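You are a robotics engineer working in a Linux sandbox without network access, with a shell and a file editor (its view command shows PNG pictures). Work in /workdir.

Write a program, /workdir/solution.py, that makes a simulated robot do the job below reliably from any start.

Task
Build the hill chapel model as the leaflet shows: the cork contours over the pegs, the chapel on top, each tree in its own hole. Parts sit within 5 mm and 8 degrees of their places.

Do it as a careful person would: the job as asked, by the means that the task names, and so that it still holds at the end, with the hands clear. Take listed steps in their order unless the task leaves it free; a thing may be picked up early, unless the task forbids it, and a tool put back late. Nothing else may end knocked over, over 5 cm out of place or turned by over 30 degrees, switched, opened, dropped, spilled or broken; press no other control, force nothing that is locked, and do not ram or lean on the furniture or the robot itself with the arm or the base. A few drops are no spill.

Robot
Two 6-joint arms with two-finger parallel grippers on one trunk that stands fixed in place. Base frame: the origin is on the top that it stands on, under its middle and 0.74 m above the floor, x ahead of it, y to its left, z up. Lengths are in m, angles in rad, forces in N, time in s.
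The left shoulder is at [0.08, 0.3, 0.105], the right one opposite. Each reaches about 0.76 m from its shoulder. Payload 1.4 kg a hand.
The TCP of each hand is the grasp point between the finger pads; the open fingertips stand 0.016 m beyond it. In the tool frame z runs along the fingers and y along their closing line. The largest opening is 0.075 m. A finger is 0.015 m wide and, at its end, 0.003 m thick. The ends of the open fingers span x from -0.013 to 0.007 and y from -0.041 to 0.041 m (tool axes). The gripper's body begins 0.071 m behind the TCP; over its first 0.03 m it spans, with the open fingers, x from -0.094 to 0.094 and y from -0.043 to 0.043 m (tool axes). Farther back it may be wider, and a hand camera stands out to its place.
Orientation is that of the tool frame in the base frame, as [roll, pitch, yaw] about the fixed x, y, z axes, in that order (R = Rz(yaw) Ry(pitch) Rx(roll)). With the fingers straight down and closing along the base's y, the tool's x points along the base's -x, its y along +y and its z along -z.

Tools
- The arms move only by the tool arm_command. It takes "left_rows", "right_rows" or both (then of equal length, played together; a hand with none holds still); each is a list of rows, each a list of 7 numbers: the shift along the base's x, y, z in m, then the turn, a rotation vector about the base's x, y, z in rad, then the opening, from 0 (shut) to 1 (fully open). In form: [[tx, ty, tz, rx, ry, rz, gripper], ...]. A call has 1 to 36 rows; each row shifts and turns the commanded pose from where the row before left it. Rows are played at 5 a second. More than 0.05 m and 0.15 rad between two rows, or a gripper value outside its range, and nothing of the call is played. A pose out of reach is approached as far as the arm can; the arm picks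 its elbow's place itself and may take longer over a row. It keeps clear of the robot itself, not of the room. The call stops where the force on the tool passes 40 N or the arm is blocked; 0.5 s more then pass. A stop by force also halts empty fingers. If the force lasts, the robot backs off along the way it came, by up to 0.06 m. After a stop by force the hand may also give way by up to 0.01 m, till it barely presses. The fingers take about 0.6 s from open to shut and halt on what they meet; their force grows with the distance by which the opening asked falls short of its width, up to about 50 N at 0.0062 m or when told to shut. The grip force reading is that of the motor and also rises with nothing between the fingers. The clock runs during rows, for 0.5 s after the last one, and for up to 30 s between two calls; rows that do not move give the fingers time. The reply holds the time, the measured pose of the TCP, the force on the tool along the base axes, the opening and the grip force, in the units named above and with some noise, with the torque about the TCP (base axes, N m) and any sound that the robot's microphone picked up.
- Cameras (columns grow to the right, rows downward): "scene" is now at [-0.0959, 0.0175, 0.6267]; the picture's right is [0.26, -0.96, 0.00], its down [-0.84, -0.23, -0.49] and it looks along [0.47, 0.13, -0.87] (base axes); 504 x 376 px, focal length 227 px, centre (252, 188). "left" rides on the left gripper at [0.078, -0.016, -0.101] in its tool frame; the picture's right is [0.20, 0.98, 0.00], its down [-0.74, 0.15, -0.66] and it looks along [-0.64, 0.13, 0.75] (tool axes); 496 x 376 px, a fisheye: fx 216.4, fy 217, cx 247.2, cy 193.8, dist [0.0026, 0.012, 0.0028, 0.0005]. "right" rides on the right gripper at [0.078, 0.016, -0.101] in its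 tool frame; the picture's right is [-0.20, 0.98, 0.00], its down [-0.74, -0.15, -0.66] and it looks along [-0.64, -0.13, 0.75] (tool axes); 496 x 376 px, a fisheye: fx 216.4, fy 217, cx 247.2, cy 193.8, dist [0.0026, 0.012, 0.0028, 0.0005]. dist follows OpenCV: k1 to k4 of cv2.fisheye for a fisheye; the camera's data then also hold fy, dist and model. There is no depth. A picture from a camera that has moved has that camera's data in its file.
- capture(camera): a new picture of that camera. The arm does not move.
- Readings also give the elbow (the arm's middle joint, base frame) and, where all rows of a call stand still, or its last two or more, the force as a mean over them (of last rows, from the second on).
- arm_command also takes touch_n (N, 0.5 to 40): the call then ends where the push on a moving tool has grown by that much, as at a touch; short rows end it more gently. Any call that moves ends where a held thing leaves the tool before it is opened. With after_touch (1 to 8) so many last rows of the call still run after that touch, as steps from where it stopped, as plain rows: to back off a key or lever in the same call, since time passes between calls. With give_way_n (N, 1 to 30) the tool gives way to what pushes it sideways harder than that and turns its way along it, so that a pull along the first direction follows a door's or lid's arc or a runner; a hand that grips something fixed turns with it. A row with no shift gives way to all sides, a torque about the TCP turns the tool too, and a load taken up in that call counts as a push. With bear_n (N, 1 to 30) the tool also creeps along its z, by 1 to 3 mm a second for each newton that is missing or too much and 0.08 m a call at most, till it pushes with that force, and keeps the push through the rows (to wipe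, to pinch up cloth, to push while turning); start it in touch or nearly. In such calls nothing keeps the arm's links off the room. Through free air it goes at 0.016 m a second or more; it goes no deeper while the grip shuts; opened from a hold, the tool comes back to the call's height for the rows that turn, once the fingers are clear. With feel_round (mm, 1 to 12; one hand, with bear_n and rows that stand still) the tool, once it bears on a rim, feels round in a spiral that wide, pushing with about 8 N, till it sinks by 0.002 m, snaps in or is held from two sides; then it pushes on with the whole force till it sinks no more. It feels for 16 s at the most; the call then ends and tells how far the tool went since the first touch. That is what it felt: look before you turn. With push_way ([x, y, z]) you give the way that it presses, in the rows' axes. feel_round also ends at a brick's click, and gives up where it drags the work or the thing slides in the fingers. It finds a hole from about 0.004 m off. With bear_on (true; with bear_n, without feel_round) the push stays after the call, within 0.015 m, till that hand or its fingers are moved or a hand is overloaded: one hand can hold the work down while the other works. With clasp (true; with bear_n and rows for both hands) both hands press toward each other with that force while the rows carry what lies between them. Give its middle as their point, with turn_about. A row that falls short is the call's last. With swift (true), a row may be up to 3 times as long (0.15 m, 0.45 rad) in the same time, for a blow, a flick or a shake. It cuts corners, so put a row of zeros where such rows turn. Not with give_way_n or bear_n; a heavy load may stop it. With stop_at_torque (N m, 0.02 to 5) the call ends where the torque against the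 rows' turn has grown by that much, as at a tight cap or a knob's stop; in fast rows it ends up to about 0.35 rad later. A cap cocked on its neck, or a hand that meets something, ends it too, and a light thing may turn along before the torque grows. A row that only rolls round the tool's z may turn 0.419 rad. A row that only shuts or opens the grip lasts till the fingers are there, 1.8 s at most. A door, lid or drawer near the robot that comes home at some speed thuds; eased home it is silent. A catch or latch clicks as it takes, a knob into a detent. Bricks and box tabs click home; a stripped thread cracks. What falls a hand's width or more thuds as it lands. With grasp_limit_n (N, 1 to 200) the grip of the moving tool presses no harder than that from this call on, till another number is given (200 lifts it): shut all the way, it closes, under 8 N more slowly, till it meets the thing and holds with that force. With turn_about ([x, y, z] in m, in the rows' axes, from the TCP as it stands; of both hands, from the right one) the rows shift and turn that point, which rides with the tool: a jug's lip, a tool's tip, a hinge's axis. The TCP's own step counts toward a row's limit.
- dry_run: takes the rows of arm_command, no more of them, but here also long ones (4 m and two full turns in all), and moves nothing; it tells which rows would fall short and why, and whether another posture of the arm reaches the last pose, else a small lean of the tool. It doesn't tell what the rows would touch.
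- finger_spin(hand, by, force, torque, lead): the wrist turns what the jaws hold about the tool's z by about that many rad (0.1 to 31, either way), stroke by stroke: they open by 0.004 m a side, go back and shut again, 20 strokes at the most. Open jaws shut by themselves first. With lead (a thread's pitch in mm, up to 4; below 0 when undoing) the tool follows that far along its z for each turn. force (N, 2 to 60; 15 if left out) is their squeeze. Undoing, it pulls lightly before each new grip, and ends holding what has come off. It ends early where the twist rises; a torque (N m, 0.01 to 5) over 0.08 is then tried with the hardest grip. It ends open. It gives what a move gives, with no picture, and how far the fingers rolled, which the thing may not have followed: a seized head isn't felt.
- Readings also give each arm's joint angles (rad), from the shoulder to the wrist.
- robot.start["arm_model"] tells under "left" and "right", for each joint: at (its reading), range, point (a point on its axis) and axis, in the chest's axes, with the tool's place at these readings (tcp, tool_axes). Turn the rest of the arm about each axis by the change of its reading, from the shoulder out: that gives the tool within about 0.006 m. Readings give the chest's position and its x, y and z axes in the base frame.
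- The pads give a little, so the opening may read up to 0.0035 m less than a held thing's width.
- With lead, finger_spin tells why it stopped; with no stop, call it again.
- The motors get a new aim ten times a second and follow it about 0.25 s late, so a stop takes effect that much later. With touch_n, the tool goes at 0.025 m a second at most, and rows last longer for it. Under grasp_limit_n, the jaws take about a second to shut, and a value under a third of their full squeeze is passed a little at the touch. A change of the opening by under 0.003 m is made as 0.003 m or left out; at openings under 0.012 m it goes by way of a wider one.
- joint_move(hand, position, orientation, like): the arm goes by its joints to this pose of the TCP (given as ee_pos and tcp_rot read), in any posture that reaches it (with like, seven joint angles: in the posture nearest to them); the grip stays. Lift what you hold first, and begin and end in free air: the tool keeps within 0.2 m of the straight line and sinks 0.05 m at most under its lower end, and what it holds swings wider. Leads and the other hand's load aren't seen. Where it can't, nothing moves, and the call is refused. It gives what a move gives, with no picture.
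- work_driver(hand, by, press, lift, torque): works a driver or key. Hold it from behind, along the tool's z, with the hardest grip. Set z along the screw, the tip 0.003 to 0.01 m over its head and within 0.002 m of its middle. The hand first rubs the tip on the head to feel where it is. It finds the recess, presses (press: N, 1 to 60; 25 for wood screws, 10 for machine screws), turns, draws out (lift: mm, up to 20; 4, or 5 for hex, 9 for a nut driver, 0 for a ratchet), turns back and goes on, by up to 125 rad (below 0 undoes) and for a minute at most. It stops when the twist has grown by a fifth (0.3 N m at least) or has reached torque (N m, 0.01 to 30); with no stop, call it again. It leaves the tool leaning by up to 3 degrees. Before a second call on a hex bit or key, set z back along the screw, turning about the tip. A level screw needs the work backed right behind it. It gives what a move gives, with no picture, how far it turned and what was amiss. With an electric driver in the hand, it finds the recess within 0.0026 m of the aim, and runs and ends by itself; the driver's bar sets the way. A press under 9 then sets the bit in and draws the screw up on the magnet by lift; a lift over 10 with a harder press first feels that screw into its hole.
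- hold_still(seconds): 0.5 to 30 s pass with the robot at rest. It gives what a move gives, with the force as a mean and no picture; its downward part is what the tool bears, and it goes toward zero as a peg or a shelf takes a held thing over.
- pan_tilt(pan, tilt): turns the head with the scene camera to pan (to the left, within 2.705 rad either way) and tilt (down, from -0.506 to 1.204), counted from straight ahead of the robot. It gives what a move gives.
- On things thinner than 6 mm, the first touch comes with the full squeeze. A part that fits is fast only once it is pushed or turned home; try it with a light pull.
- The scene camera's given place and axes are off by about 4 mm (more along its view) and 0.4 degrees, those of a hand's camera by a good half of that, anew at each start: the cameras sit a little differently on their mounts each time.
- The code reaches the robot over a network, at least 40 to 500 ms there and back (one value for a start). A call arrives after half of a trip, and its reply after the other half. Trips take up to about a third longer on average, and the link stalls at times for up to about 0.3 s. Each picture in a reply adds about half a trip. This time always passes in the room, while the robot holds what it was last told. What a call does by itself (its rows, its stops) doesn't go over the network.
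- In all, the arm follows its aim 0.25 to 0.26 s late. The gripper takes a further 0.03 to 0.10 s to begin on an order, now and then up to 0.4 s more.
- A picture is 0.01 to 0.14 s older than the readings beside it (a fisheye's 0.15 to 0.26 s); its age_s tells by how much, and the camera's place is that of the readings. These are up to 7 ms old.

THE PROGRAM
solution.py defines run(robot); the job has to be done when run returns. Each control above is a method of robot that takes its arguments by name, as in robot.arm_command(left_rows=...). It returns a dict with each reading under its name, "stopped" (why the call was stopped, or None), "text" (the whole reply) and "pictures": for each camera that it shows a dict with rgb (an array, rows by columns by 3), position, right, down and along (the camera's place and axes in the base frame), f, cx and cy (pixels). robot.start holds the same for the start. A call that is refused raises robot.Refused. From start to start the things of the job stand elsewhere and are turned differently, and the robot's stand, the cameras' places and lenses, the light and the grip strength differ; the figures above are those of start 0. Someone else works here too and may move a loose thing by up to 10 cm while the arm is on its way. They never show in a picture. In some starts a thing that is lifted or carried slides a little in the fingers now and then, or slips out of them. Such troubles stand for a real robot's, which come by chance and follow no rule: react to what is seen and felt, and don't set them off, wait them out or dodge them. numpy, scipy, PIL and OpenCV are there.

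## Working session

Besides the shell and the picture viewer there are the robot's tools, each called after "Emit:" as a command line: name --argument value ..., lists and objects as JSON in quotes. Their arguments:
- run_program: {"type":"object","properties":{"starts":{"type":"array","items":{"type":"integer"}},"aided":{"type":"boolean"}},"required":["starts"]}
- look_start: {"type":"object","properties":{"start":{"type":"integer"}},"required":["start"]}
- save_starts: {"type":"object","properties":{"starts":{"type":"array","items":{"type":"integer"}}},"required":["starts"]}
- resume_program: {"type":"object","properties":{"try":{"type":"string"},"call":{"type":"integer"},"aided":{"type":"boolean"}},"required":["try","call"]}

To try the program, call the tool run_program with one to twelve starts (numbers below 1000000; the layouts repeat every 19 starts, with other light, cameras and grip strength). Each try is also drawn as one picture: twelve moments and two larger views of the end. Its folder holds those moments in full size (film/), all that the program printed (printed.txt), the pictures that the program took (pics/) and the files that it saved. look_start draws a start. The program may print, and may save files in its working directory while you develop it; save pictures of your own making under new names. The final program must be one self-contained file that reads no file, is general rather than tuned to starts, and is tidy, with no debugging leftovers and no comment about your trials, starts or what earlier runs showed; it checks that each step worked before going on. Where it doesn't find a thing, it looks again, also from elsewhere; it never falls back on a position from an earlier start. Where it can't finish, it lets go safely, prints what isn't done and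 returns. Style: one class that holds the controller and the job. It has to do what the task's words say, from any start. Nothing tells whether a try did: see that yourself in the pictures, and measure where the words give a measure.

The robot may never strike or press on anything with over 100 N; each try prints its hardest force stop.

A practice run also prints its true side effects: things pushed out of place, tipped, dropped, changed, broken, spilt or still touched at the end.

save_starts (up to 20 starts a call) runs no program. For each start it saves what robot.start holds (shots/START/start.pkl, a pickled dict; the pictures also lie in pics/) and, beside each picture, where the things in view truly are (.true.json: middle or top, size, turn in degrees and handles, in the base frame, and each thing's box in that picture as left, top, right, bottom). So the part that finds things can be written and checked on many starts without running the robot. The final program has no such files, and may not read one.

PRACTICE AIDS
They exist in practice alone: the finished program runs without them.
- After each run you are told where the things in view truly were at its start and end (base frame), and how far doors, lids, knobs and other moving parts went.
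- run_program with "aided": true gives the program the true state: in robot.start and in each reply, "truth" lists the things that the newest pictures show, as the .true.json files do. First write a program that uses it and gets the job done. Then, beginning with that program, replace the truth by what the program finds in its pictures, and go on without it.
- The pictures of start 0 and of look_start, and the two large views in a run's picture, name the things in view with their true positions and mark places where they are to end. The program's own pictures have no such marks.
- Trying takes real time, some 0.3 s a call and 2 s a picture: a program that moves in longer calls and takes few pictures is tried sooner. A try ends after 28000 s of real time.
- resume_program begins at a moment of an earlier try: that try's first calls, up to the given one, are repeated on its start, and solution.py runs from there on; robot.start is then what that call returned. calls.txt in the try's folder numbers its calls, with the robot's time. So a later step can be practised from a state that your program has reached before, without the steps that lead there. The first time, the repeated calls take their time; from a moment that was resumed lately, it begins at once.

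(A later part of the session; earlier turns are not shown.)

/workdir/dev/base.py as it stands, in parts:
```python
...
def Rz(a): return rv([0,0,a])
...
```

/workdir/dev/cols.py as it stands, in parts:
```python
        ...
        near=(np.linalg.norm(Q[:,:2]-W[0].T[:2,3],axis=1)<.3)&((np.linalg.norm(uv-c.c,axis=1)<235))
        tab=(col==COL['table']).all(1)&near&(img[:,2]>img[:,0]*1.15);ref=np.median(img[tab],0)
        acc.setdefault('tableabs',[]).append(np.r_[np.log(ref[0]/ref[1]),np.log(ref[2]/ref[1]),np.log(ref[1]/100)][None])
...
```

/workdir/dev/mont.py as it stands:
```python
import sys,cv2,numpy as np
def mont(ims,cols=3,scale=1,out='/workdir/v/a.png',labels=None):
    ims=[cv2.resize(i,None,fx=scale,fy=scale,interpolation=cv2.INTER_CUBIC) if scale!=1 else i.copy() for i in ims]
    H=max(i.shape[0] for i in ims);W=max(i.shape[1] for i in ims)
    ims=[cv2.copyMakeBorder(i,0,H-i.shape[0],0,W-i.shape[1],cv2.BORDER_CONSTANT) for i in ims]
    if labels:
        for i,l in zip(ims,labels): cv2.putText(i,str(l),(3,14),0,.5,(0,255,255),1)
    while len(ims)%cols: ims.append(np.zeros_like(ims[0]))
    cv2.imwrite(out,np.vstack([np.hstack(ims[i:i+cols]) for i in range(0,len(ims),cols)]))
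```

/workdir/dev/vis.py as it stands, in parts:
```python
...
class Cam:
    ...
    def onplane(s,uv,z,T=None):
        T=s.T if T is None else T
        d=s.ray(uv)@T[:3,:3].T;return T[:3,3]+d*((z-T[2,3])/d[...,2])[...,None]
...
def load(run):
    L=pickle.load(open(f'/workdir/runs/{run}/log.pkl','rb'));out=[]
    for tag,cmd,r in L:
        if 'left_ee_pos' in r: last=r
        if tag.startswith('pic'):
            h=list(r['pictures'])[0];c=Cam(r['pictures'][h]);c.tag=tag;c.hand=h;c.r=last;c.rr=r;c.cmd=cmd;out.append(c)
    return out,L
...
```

View /workdir/v/c.png

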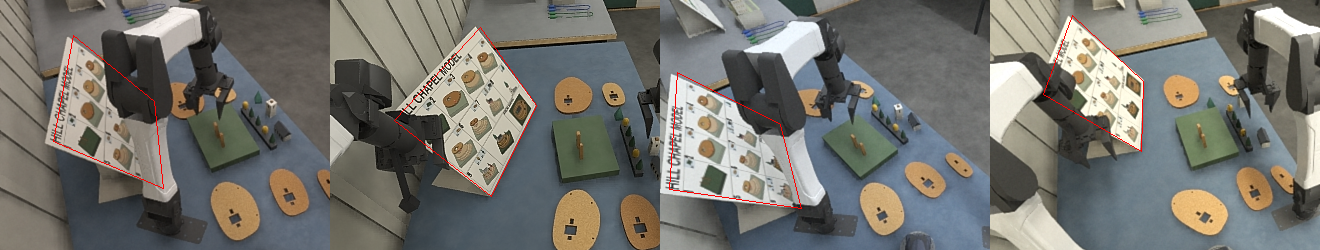

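```bash
cd /workdir/dev; sed -i 's/&near&(img\[:,2\]>img\[:,0\]\*1.15);/\&near;br=img[:,2]\/img[:,0];tab\&=br>np.percentile(br[tab],75)*.92;/' cols.py; python3 cols.py; python3 - <<'EOF'
from shapes import *
import json
from scipy.optimize import least_squares
# leaflet corners read from the start-1 scene picture
d=pickle.load(open('/workdir/shots/1/start.pkl','rb'));c=Cam(d['pictures']['scene'])
R=Rz(np.radians(-20));o=np.array([.557,.231,0]);f=lambda u,v:np.array([60+(u+.5)/4-.5,20+(v+.5)/4-.5])
for n,uv,z in [('top right',f(343,24),.265),('bottom right',f(586,337),0),('bottom left',f(403,708),0),('prop left',f(165,658),0)]: print(n,(c.onplane(uv,z)-o)@R)
EOF
```

```text
tableabs   [-0.15 -0.12 -0.11 -0.09 -0.07] [0.03 0.06 0.08 0.1  0.11] [-0.13 -0.06  0.01  0.1   0.17]
table      [-0.01 -0.    0.    0.01  0.02] [-0.02 -0.01 -0.    0.    0.01] [-0.23 -0.08  0.    0.09  0.18]
board      [-0.03 -0.02 -0.01 -0.    0.01] [-0.39 -0.38 -0.36 -0.35 -0.33] [-0.22 -0.11  0.01  0.1   0.15]
wood       [0.32 0.34 0.37 0.4  0.42] [-0.69 -0.66 -0.62 -0.57 -0.5 ] [-0.57 -0.47 -0.36 -0.17  0.15]
dark_cork  [0.07 0.15 0.38 0.41 0.42] [-0.59 -0.57 -0.49 -0.14 -0.03] [-3.83 -3.53  0.15  0.27  0.31]
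pale_cork  [0.29 0.32 0.34 0.35 0.37] [-0.56 -0.53 -0.51 -0.48 -0.4 ] [-0.72 -0.01  0.39  0.45  0.54]
white      [0.12 0.13 0.14 0.16 0.17] [-0.25 -0.22 -0.19 -0.18 -0.16] [-0.4  -0.17  0.08  0.25  0.61]
stone      [0.09 0.11 0.13 0.14 0.16] [-0.21 -0.19 -0.17 -0.16 -0.14] [-0.99 -0.67 -0.4  -0.12  0.03]
roof       [0.08 0.09 0.1  0.11 0.12] [-0.11 -0.11 -0.09 -0.08 -0.07] [-0.55 -0.48 -0.4  -0.33 -0.27]
copper     [-0.34 -0.31 -0.28 -0.25 -0.22] [-0.28 -0.26 -0.23 -0.22 -0.19] [-0.48 -0.35 -0.18 -0.03  0.07]
spruce     [-0.23 -0.2  -0.18 -0.15 -0.13] [-0.52 -0.48 -0.42 -0.36 -0.3 ] [-1.01 -0.86 -0.73 -0.61 -0.51]
birch      [0.29 0.31 0.33 0.35 0.37] [-1.3  -1.2  -1.05 -0.88 -0.76] [-0.43 -0.24  0.    0.25  0.42]
rack       [0.03 0.08 0.1  0.12 0.13] [-0.17 -0.13 -0.12 -0.1  -0.08] [-1.59 -1.09 -0.56 -0.26 -0.11]
hand       [0.03 0.09 0.11 0.15 0.18] [-0.25 -0.2  -0.13 -0.11 -0.07] [-1.22 -0.91 -0.48 -0.19  0.25]
leaflet    [0.12 0.13 0.14 0.15 0.19] [-0.3  -0.21 -0.17 -0.16 -0.15] [-0.84 -0.58  0.34  0.64  0.71]
top right [0.2165 0.0508 0.265 ]
bottom right [ 0.2208 -0.0991  0.    ]
bottom left [-0.209  -0.0998  0.    ]
prop left [-0.2068  0.0955  0.    ]
```

```bash
cd /workdir; ls; ls dev; wc -l dev/*.py; cat dev/base.py; cat dev/ctl.py
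```

```text
dev
pics
runs
shots
solution.py
start0
v
ba.py
ba1.pkl
ba2.pkl
ba2.py
base.py
cols.py
ctl.py
e1.py
e2.py
e3.py
e4.py
fing.py
fit.py
init.pkl
init_shapes.py
kerr.py
kin.py
mont.py
s1.pkl
s1.py
shapes.py
t1.py
t2.py
vis.py
   74 dev/ba.py
   13 dev/ba2.py
   41 dev/base.py
   32 dev/cols.py
   48 dev/ctl.py
   27 dev/e1.py
   38 dev/e2.py
   26 dev/e3.py
    9 dev/e4.py
   42 dev/fing.py
  111 dev/fit.py
   17 dev/init_shapes.py
   33 dev/kerr.py
   43 dev/kin.py
    9 dev/mont.py
   12 dev/s1.py
   59 dev/shapes.py
   18 dev/t1.py
    8 dev/t2.py
   38 dev/vis.py
  698 total
import numpy as np, cv2, pickle, time
from scipy.spatial.transform import Rotation as Rot
np.set_printoptions(precision=4,suppress=True,linewidth=160)
def rv(v): return cv2.Rodrigues(np.asarray(v,float))[0]
def logr(R): return Rot.from_matrix(R).as_rotvec()
def pose(R=None,p=(0,0,0)):
    T=np.eye(4)
    if R is not None: T[:3,:3]=R
    T[:3,3]=p
    return T
def inv(T): return pose(T[:3,:3].T,-T[:3,:3].T@T[:3,3])
def Rx(a): return rv([a,0,0])
def Ry(a): return rv([0,a,0])
def Rz(a): return rv([0,0,a])
def unit(v): v=np.asarray(v,float); return v/np.linalg.norm(v)
DOWN=np.diag([-1.,1,-1])
SIDE={'left':1,'right':-1}
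LO=np.array([-2.58,-1.535,0.035,-1.535,-1.535,-2.059]);HI=np.array([2.58,2.059,3.054,1.535,1.535,2.059])
WRIST=np.array([0.044,0,0.1663]);FORE=np.hypot(.245,.06);BEND=np.arctan2(.06,.245)
def fk(hand,q):
    Z=Rz(q[0]);a=q[1];b=a+q[2]-np.pi/2;c=b+q[3]
    w=np.array([.02+.264*np.sin(a)+FORE*np.cos(b-BEND)+.074*np.cos(c),0,.105+.264*np.cos(a)-FORE*np.sin(b-BEND)-.074*np.sin(c)])
    R=Z@Ry(c)@Rz(q[4])@Rx(q[5])@Ry(np.pi/2)
    return pose(R,Z@w+[.06,.3*SIDE[hand],0]+R@WRIST)
def ik(hand,T):
    R=T[:3,:3];w=T[:3,3]-R@WRIST-[.06,.3*SIDE[hand],0]
    yaw=np.arctan2(w[1],w[0]);M=Rz(-yaw)@R@Ry(-np.pi/2)
    c=np.arctan2(-M[2,0],M[0,0]);q4=np.arcsin(np.clip(M[1,0],-1,1));q5=np.arctan2(-M[1,2],M[1,1])
    r=np.hypot(w[0],w[1])-.02-.074*np.cos(c);z=w[2]-.105+.074*np.sin(c);d=np.hypot(r,z)
    k=(d*d-.264**2-FORE**2)/(2*.264*FORE)
    e=np.arccos(np.clip(k,-1,1));a=np.arctan2(r,z)-np.arctan2(FORE*np.sin(e),.264+FORE*np.cos(e))
    q2=e+BEND;q=np.array([yaw,a,q2,c-(a+q2-np.pi/2),q4,q5])
    return q,min((q-LO).min(),(HI-q).min(),e-.35 if k<1 else -.35-(k-1)*5)
def joints(hand,r):
    q=np.array(r[hand+'_joint angles'])[[0,1,3,4,5,6]];s=-SIDE[hand]
    return np.array([q[0]*s,q[1],q[2],q[3],(np.pi/2-q[4])*s,q[5]*s])
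def tcp(hand,r): return pose(Rot.from_euler('xyz',r[hand+'_tcp_rot']).as_matrix(),r[hand+'_ee_pos'])
def campose(p):
    U,_,V=np.linalg.svd(np.array([p['right'],p['down'],p['along']]).T)
    return pose(U@V,p['position'])
def toolR(yaw,tilt=0,roll=0): return Rz(yaw)@Ry(-tilt)@DOWN@Rz(roll)
class Ctl:
    def __init__(s,robot):
        s.r=robot;s.last=robot.start;s.log=[]
        s.cmd={h:tcp(h,s.last) for h in SIDE};s.grip={h:1. for h in SIDE}
        s.X={h:inv(s.cmd[h])@campose(robot.start['pictures'][h]) for h in SIDE}
        s.note('start',robot.start)
    def note(s,tag,r):
        s.log.append((tag,{h:s.cmd[h].copy() for h in SIDE},r))
    def save(s): pickle.dump(s.log,open('log.pkl','wb'))
    def play(s,h,Ts,grip=None,**kw):
        rows=[];T0=s.cmd[h]
        if grip is not None: s.grip[h]=grip
        for T in Ts:
            rows.append([*(T[:3,3]-T0[:3,3]),*logr(T[:3,:3]@T0[:3,:3].T),s.grip[h]]);T0=T
        for i in range(0,len(rows),36):
            r=s.r.arm_command(**{h+'_rows':[[float(x) for x in w] for w in rows[i:i+36]]},**kw);s.last=r
            if r['stopped']:
                print('STOP',r['stopped']);s.cmd[h]=tcp(h,r);s.note('stop',r);return r
        s.cmd[h]=T0.copy();s.note('move',r);return r
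    def line(s,h,T,step=.03,turn=.12,grip=None,wait=0,**kw):
        A=s.cmd[h];d=T[:3,3]-A[:3,3];w=logr(T[:3,:3]@A[:3,:3].T)
        n=int(max(1,np.ceil(np.linalg.norm(d)/step),np.ceil(np.linalg.norm(w)/turn)))
        Ts=[pose(rv(w*k/n)@A[:3,:3],A[:3,3]+d*k/n) for k in range(1,n+1)]
        return s.play(h,Ts+[T]*wait,grip,**kw)
    def jmove(s,h,T,**kw):
        a=ik(h,s.cmd[h])[0];b,m=ik(h,T)
        if m<0: print('unreachable',T[:3,3],m);return None
        n=1
        while True:
            Ts=[s.cmd[h]]+[fk(h,a+(b-a)*k/n) for k in range(1,n+1)]
            if all(np.linalg.norm(u[:3,3]-v[:3,3])<.04 and np.linalg.norm(logr(u[:3,:3]@v[:3,:3].T))<.14 for u,v in zip(Ts,Ts[1:])): break
            n+=1
        return s.play(h,Ts[1:],**kw)
    def shot(s,h,tag='pic'):
        r=s.r.capture(camera=h);s.note(tag,r);s.last=r;return r['pictures'][h]
    def view(s,h,target,dist,elev,azim,row=100,zmin=.1):
        """azim: direction from the camera to the target"""
        e,a=np.radians([elev,azim]);d=np.array([np.cos(e)*np.cos(a),np.cos(e)*np.sin(a),-np.sin(e)])
        c=np.array(target)-dist*d;best=None
        for roll in np.radians(np.arange(-180,180,5)):
            x=np.array([-np.sin(a),np.cos(a),0]);R=np.array([x,np.cross(d,x),d]).T@Rz(roll)@Rx((row-193)/217)
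            T=pose(R,c)@inv(s.X[h]);q,m=ik(h,T)
            if m>.08 and T[2,3]>zmin and (best is None or abs(q[5])+abs(q[4])<best[0]): best=(abs(q[5])+abs(q[4]),T)
        return None if best is None else best[1]
    def true(s,r=None):
        r=r or s.last
        t=r['truth'];t=t['things'] if isinstance(t,dict) else t
        return t
```

```bash
cd /workdir; cat dev/vis.py; cat dev/fit.py; cat dev/shapes.py
```

```text
from base import *
from mont import mont
class Cam:
    def __init__(s,p):
        s.rgb=p['rgb'];s.T=campose(p);s.f=np.array([p['f'],p.get('fy',p['f'])]);s.c=np.array([p['cx'],p['cy']])
        s.k=np.array(p['dist']) if p.get('model')=='fisheye' else None
        s.img=cv2.GaussianBlur(s.rgb.astype(np.float32),(0,0),.6)
    def pix(s,P):
        if s.k is None: return P[...,:2]/np.maximum(P[...,2:],1e-3)*s.f+s.c
        r=np.hypot(P[...,0],P[...,1])+1e-12;t=np.arctan2(r,P[...,2]);u=t*t
        return P[...,:2]*(t*(1+u*(s.k[0]+u*(s.k[1]+u*(s.k[2]+u*s.k[3]))))/r)[...,None]*s.f+s.c
    def proj(s,P,T=None):
        T=s.T if T is None else T
        return s.pix((np.asarray(P)-T[:3,3])@T[:3,:3])
    def ray(s,uv):
        m=(np.asarray(uv,float)-s.c)/s.f
        if s.k is None:
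            d=np.concatenate([m,np.ones_like(m[...,:1])],-1);return d/np.linalg.norm(d,axis=-1,keepdims=True)
        r=np.linalg.norm(m,axis=-1)+1e-12;t=r.copy()
        for _ in range(8): u=t*t;t=r/(1+u*(s.k[0]+u*(s.k[1]+u*(s.k[2]+u*s.k[3]))))
        return np.concatenate([m*(np.sin(t)/r)[...,None],np.cos(t)[...,None]],-1)
    def onplane(s,uv,z,T=None):
        T=s.T if T is None else T
        d=s.ray(uv)@T[:3,:3].T;return T[:3,3]+d*((z-T[2,3])/d[...,2])[...,None]
    def warp(s,P,T=None):
        uv=s.proj(P,T).astype(np.float32);return cv2.remap(s.rgb,uv[...,0],uv[...,1],cv2.INTER_CUBIC)
    def look(s,target,half,n=300,T=None):
        T=s.T if T is None else T
        d=unit(target-T[:3,3]);x=unit(np.cross(d,[0,0,1]));y=np.cross(d,x);g=np.linspace(-half,half,n)
        return s.warp(target+g[None,:,None]*x+g[:,None,None]*y,T)
def load(run):
    L=pickle.load(open(f'/workdir/runs/{run}/log.pkl','rb'));out=[]
    for tag,cmd,r in L:
        if 'left_ee_pos' in r: last=r
        if tag.startswith('pic'):
            h=list(r['pictures'])[0];c=Cam(r['pictures'][h]);c.tag=tag;c.hand=h;c.r=last;c.rr=r;c.cmd=cmd;out.append(c)
    return out,L
def gam(a,g=.7): return (255*(a/255.)**g).astype(np.uint8)[:,:,::-1]
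from vis import *
from scipy.spatial import ConvexHull
COL=dict(table=(85,105,130),board=(80,105,70),wood=(190,130,70),dark_cork=(185,125,70),pale_cork=(205,155,90),white=(215,210,195),stone=(150,145,135),roof=(70,70,72),copper=(60,130,100),spruce=(40,75,45),birch=(200,150,25),trunk=(70,45,30),rack=(75,75,75),hand=(38,38,38))
OPP=np.array([[.2,.2,.2],[.7,-.7,0],[.4,.4,-.8]])
def rect(w,d,z,x=0,y=0): return np.array([[x-w/2,y-d/2,z],[x+w/2,y-d/2,z],[x+w/2,y+d/2,z],[x-w/2,y+d/2,z]])
def circle(r,z,x=0,y=0,n=16):
    a=np.arange(n)*2*np.pi/n;return np.c_[x+r*np.cos(a),y+r*np.sin(a),np.full(n,z)]
class Piece:
    def __init__(s,rings,colour=None,round_=False,holes=(),use=True):
        s.V=np.array(rings,float);s.colour=np.array(COL.get(colour,(0,0,0)),float);s.round=round_;s.holes=holes;s.use=use
        e=ConvexHull(s.V.reshape(-1,3)).equations;e=e[np.unique(e.round(5),axis=0,return_index=True)[1]]
        s.N=e[:,:3];s.D=e[:,3];s.mid=s.V.reshape(-1,3).mean(0);s.rad=np.linalg.norm(s.V-s.mid,axis=2).max()
    def span(s,o,d):
        k=d@s.N.T;k[np.abs(k)<1e-9]=1e-9;t=-(s.N@o+s.D)/k
        a=np.where(k<0,t,-np.inf);b=np.where(k>0,t,np.inf)
        return a.max(1),b.min(1),a.argmax(1),b.argmin(1)
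    def segs(s):
        V=s.V;A=[V.reshape(-1,3)];B=[np.roll(V,-1,1).reshape(-1,3)]
        if V.shape[1]<=8: A.append(V[:-1].reshape(-1,3));B.append(V[1:].reshape(-1,3))
        return np.vstack(A),np.vstack(B)
    def rim(s,eye):
        c=s.V.mean(1);r=np.linalg.norm(s.V[:,0]-c,axis=1);e=eye-c[0];h=np.hypot(e[0],e[1]);az=np.arctan2(e[1],e[0])
        z=c[:,2];A=[];B=[]
        k=np.gradient(r,z);co=(r+k*(eye[2]-z))/max(h,1e-6)
        for sg in(1,-1):
            a=az+sg*np.arccos(np.clip(co,-1,1));P=c+np.c_[r*np.cos(a),r*np.sin(a),0*r];ok=(np.abs(co[:-1])<1)|(np.abs(co[1:])<1)
            A.append(P[:-1][ok]);B.append(P[1:][ok])
        return np.vstack(A),np.vstack(B)
class Solid:
    def __init__(s,name,pieces,T=None): s.name=name;s.pieces=pieces;s.T=np.eye(4) if T is None else T
    def segs(s,eye):
        S=[q.rim(eye) if q.round else q.segs() for p in s.pieces if p.use for q in (p,*p.holes)]
        return np.vstack([a for a,b in S]),np.vstack([b for a,b in S])
def cast(solids,o,d):
    n=len(d);depth=np.where(d[:,2]<-1e-6,o[2]/np.maximum(-d[:,2],1e-6),9.);col=np.tile(np.array(COL['table'],float),(n,1))
    for S in solids:
        R=S.T[:3,:3];ol=(o-S.T[:3,3])@R;dl=d@R
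        for p in S.pieces:
            m=p.mid-ol;al=dl@m;i=np.flatnonzero((m@m-al*al<p.rad**2)&(al>-p.rad))
            if not len(i): continue
            a,b,ia,_=p.span(ol,dl[i]);N=p.N[ia];sh=np.ones(len(i))
            for h in p.holes:
                j=np.flatnonzero(a<b)
                c,e,_,ie=h.span(ol,dl[i[j]]);k=(c<=a[j]+1e-5)&(a[j]<e);j=j[k];a[j]=e[k];N[j]=-h.N[ie[k]];sh[j]=.7
            k=(a<b)&(a>0)&(a<depth[i]);depth[i[k]]=a[k]
            col[i[k]]=p.colour*(sh[k]*(.55+.45*np.maximum(N[k]@R[2],0)))[:,None]
    return depth,col
def sample(img,uv):
    sh=uv.shape[:-1];u=uv.reshape(sh[0],-1,2).astype(np.float32)
    return cv2.remap(img,u[...,0],u[...,1],cv2.INTER_CUBIC,borderMode=cv2.BORDER_REPLICATE).reshape(*sh,-1)
def expect(cam,T,solids,targets,gap=3.):
    """Visible edge samples of targets."""
    o=T[:3,3];X=[];D=[];W=[];SEG=[];FR=[]
    for k,S in enumerate(targets):
        A,B=S.segs(inv(S.T)[:3]@[*o,1]);A=A@S.T[:3,:3].T+S.T[:3,3];B=B@S.T[:3,:3].T+S.T[:3,3]
        ln=np.linalg.norm(cam.proj(A,T)-cam.proj(B,T),axis=1);m=np.where(ln>1,np.clip(np.round(ln/gap),1,60),0).astype(int)
        i=np.repeat(np.arange(len(A)),m);f=(np.arange(len(i))-np.repeat(np.cumsum(m)-m,m)+.5)/m[i]
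        X.append(A[i]+(B-A)[i]*f[:,None]);D.append((B-A)[i]);W.append(np.full(len(i),k));SEG.append(i);FR.append(f)
    X,D,W,SEG,FR=map(np.concatenate,(X,D,W,SEG,FR))
    uv=cam.proj(X,T);t=cam.proj(X+D*1e-3,T)-uv;t/=np.linalg.norm(t,axis=1)[:,None]+1e-15;n=np.c_[-t[:,1],t[:,0]]
    H,Wd=cam.rgb.shape[:2];ok=(uv>3).all(1)&(uv<[Wd-4,H-4]).all(1)&((X-o)@T[:3,2]>0)
    if cam.k is not None: ok&=np.linalg.norm(uv-cam.c,axis=1)<240
    X,W,uv,n,SEG,FR=(a[ok] for a in(X,W,uv,n,SEG,FR));dist=np.linalg.norm(X-o,axis=1)
    ok=cast(solids,o,(X-o)/dist[:,None])[0]>dist-.0012
    X,W,uv,n,SEG,FR=(a[ok] for a in(X,W,uv,n,SEG,FR));N=len(X)
    off=np.array([-2.,-.6,.6,2.])
    col=cast(solids,o,cam.ray((uv[None]+off[:,None,None]*n).reshape(-1,2))@T[:3,:3].T)[1].reshape(4,N,3)@OPP.T
    step=col[2]-col[1];mag=np.linalg.norm(step,axis=1)
    mess=np.linalg.norm(col[3]-col[2],axis=1)+np.linalg.norm(col[1]-col[0],axis=1)
    ok=(mag>9)&(mess<.6*mag)
    X,W,uv,n,SEG,FR,step,mag=(a[ok] for a in(X,W,uv,n,SEG,FR,step,mag))
    G=np.stack([((cam.proj(X+e,T)-uv)*n).sum(1) for e in np.eye(3)*1e-6],1)*1e6
    return dict(X=X,who=W,uv=uv,n=n,seg=SEG,fr=FR,dir=step/mag[:,None],mag=mag,G=G)
GAM=1.8
def match(cam,E,reach):
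    if not hasattr(cam,'lin'): cam.lin=cv2.GaussianBlur((cam.rgb.astype(np.float32)/255)**GAM,(0,0),.5)
    if not len(E['X']): E['r']=E['w']=np.zeros(0);return E
    s=np.arange(-reach-1.5,reach+1.6,.5);n=E['n'];t=np.c_[n[:,1],-n[:,0]]
    uv=E['uv'][:,None]+s[None,:,None]*n[:,None]
    lin=np.maximum(sum(sample(cam.lin,uv+k*t[:,None]) for k in(-1,0,1))/3,1e-4)
    prof=255*lin**(1/GAM)@OPP.T
    g=prof[:,4:]-prof[:,:-4];s=s[2:-2];sc=np.einsum('nsc,nc->ns',g,E['dir'])
    good=np.maximum(sc,0)*np.maximum(sc,0)/(np.linalg.norm(g,axis=2)+1e-6)
    pk=(sc[:,1:-1]>=sc[:,:-2])&(sc[:,1:-1]>sc[:,2:])
    val=np.where(pk,np.minimum(good[:,1:-1],.6*E['mag'][:,None])*np.exp(-.5*(s[1:-1]/reach)**2),0);j=val.argmax(1)+1;i=np.arange(len(j))
    gl=lin[:,4:]-lin[:,:-4];ref=gl[i,j]/lin[i,j+2];sl=np.einsum('nsc,nc->ns',gl,ref);k=j
    for _ in range(2): k=np.clip(k+(sl[i,k+1]>sl[i,k])-1*(sl[i,k-1]>sl[i,k]),1,len(s)-2)
    a,b,c=sl[i,k-1],sl[i,k],sl[i,k+1]
    E['r']=s[k]+np.clip(.25*(a-c)/np.minimum(a-2*b+c,-1e-9),-.5,.5)
    q=good[i,j]*(val.max(1)>0);E['w']=np.where((q>2.5)&(q>.12*E['mag']),np.minimum(q/15,1),0)
    return E
def twist(T,d,about):
    R=rv(d[3:]);return pose(R@T[:3,:3],R@(T[:3,3]-about)+about+d[:3])
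def camfit(cam,solids,targets,sched,prior=(.01,.05),T0=None):
    T=cam.T.copy() if T0 is None else T0.copy();Tp=T.copy()
    for reach in sched:
        E=match(cam,expect(cam,T,solids(T),targets),reach);o=T[:3,3].copy()
        J=-np.c_[E['G'],np.cross(E['X']-o,E['G'])];L=np.diag(np.repeat([prior[0]**-2,prior[1]**-2],3))
        e=np.r_[Tp[:3,3]-T[:3,3],logr(Tp[:3,:3]@T[:3,:3].T)];d=np.zeros(6)
        for sg in np.geomspace(reach/2,max(.4,reach/10),8):
            w=E['w']/(1+((E['r']-J@d)/sg)**2)**2/max(1,reach/4)**2;d=np.linalg.solve(J.T@(J*w[:,None])+L,J.T@(w*E['r'])+L@e)
        T=twist(T,d,o)
    E['res']=E['r']-J@d;return T,E
def draw(cam,E,scale=2,box=None):
    im=cv2.resize(gam(cam.rgb,.7),None,fx=scale,fy=scale,interpolation=cv2.INTER_CUBIC)
    r=E.get('res',E['r'])
    for u,x,w in zip((E['uv']+(E['r']-r)[:,None]*E['n']+.5)*scale-.5,r,E['w']):
        cv2.circle(im,tuple(np.round(u*16).astype(int)),12,(255,0,0) if w==0 else (0,255,0) if abs(x)<.7 else (0,0,255),-1,cv2.LINE_AA,4)
    if box is not None:
        u=(E['uv'].mean(0)*scale).astype(int);im=cv2.getRectSubPix(im,(box,box),(float(u[0]),float(u[1])))
    return im
from fit import *
import os
NA=48;ANG=np.arange(NA)*2*np.pi/NA
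CORKS=['largest','large','medium','small','smallest']
CEN=dict(largest=(.04,-.02),large=(.033,-.013),medium=(.023,-.007),small=(.016,-.003),smallest=(.013,0))
NH=9
def basis(a): return np.stack([np.ones_like(a)]+[f(k*a) for k in range(1,NH+1) for f in(np.cos,np.sin)],1)
SIZE=dict(largest=(.221,.148),large=(.193,.124),medium=(.165,.1),small=(.14,.078),smallest=(.12,.054))
def outline(name,coef):
    r=basis(ANG)@coef;return CEN[name]+np.c_[np.cos(ANG),np.sin(ANG)]*r[:,None]*np.array(SIZE[name])/2
def initial():
    I=pickle.load(open('/workdir/dev/init.pkl','rb'));P={}
    for n in CORKS:
        o=I[n];o=np.vstack([o+(np.roll(o,-1,0)-o)*f for f in np.arange(0,1,.1)]);u=(o-CEN[n])/(np.array(SIZE[n])/2)
        a=np.arctan2(u[:,1],u[:,0]);r=np.interp(ANG,a%(2*np.pi),np.hypot(*u.T),period=2*np.pi)
        P[n]=np.linalg.lstsq(basis(ANG),r,rcond=None)[0]
    P.update(board=np.array([.04,-.02,.03,.25,.176]),pegs=np.array([-.0225,.01,.01,.025,.016,.01,.092,.0015,.0015]),holes=np.array([-.0225,.011,.011,.025,.017,.011,.027,.031]),
      th_largest=np.array([.138,-.025,.046,-.084]),th_large=np.array([.1133,.0126,.0869,-.0502,-.018,-.06]),th_r=np.array([.0025]),
      tower=np.array([.028,.058,.01,.066,.0015]),nave=np.array([.065,.034,.026,.044,.065,.034]),spire=np.array([.028,.008,.05]),
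      rack=np.array([.235,.025,.016]),spruce=np.array([.004,.0075,.0095,.01,.009,.007,.0048,.0026,.0005,.018,.002]),birch=np.array([.004,.008,.0105,.011,.0105,.009,.006,.001,.022,.002]))
    return P
SPZ=np.array([0,.04,.11,.22,.38,.55,.7,.85,1]);BIZ=np.array([0,.06,.2,.42,.64,.8,.93,1])
def build(name,P):
    if name=='baseboard':
        x,y,h,L,W=P['board'];a,aw,ad,b,bw,bd,top,ch,cv=P['pegs']
        return [Piece([rect(L,W,z,x,y) for z in(0,h)],'board')]+[Piece([rect(w,d,h,u),rect(w,d,top-cv,u),rect(w-2*ch,d-2*ch,top,u)],'wood') for u,w,d in((a,aw,ad),(b,bw,bd))]
    if name in CORKS:
        a,aw,ad,b,bw,bd,ww,wd=P['holes'];o=outline(name,P[name]);zs=(0,.01)
        H=[Piece([rect(w,d,z,u) for z in zs]) for u,w,d in[(a,aw,ad),(b,bw,bd),(0,ww,wd)][:2 if name=='smallest' else 3]]
        for x,y in P.get('th_'+name,np.zeros(0)).reshape(-1,2): H.append(Piece([circle(P['th_r'][0],z,x,y,10) for z in zs]))
        return [Piece([np.c_[o,np.full(NA,z)] for z in zs],'pale_cork' if name in('large','small') else 'dark_cork',holes=H)]
    if name=='tower':
        w,h,s,top,ch=P['tower'];return [Piece([rect(w,w,0),rect(w,w,h)],'white'),Piece([rect(s,s,h),rect(s,s,top-ch),rect(s-2*ch,s-2*ch,top)],'wood')]
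    if name=='nave':
        L,W,h,top,L2,W2=P['nave'];return [Piece([rect(L,W,0),rect(L,W,h)],'stone'),Piece([rect(L2,W2,h),rect(L2,1e-4,top)],'roof')]
    if name=='spire':
        w,h,top=P['spire'];return [Piece([rect(w,w,0),rect(w,w,h),rect(3e-4,3e-4,top)],'copper')]
    if name=='rack':
        L,W,h=P['rack'];return [Piece([rect(L,W,0),rect(L,W,h)],'rack')]
    v=P[name];Z,H=(SPZ,.064) if name=='spruce' else (BIZ,.05);z0=v[-2]
    return [Piece([circle(r,z0+(H-z0)*f) for r,f in zip(v[:-2],Z)],name,True),Piece([circle(v[-1],z) for z in(0,z0/2,z0+.001)],'trunk',True)]
FZ=[(.016,-.003,.005,.002),(0,-.016,.007,.006),(-.02,-.032,.007,.014),(-.048,-.07,.007,.026),(-.066,-.07,.007,.026)]
def hand(T,opening,pad=.003):
    P=[]
    for sg in(1,-1):
        P.append(Piece([[[x0-pad,sg*(opening/2-pad),z+pad],[x1+pad,sg*(opening/2-pad),z+pad],[x1+pad,sg*(opening/2+t+pad),z+pad],[x0-pad,sg*(opening/2+t+pad),z+pad]] for z,x0,x1,t in FZ],'hand',use=False))
    P.append(Piece([rect(.11,.14,z,-.044) for z in(-.058,-.2)],'hand',use=False))
    return Solid('hand',P,T)
def short(n): return n.replace('model ','').replace(' cork contour','').replace('chapel ','').replace('hill ','')
def fromtruth(t,P):
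    n=short(t['name']);R=Rz(np.radians(t['yaw']));c=np.array([*t['centre'][:2],t['foot_top_z'][0]])
    if n=='baseboard': c-=R@[*P['board'][:2],0]
    if n in CORKS: o=outline(n,P[n]);c-=R@[*(o.max(0)+o.min(0))/2,0]
    return Solid(n,build(n,P),pose(R,c))
def world(th,P):
    W=[fromtruth(t,P) for t in th if 'leaflet' not in t['name'] and 'tape' not in t['name']]
    tr=[s for s in W if s.name in('spruce','birch')]
    W.append(Solid('rack',build('rack',P),pose(tr[0].T[:3,:3],[*np.mean([s.T[:2,3] for s in tr],0),0])))
    return W
```

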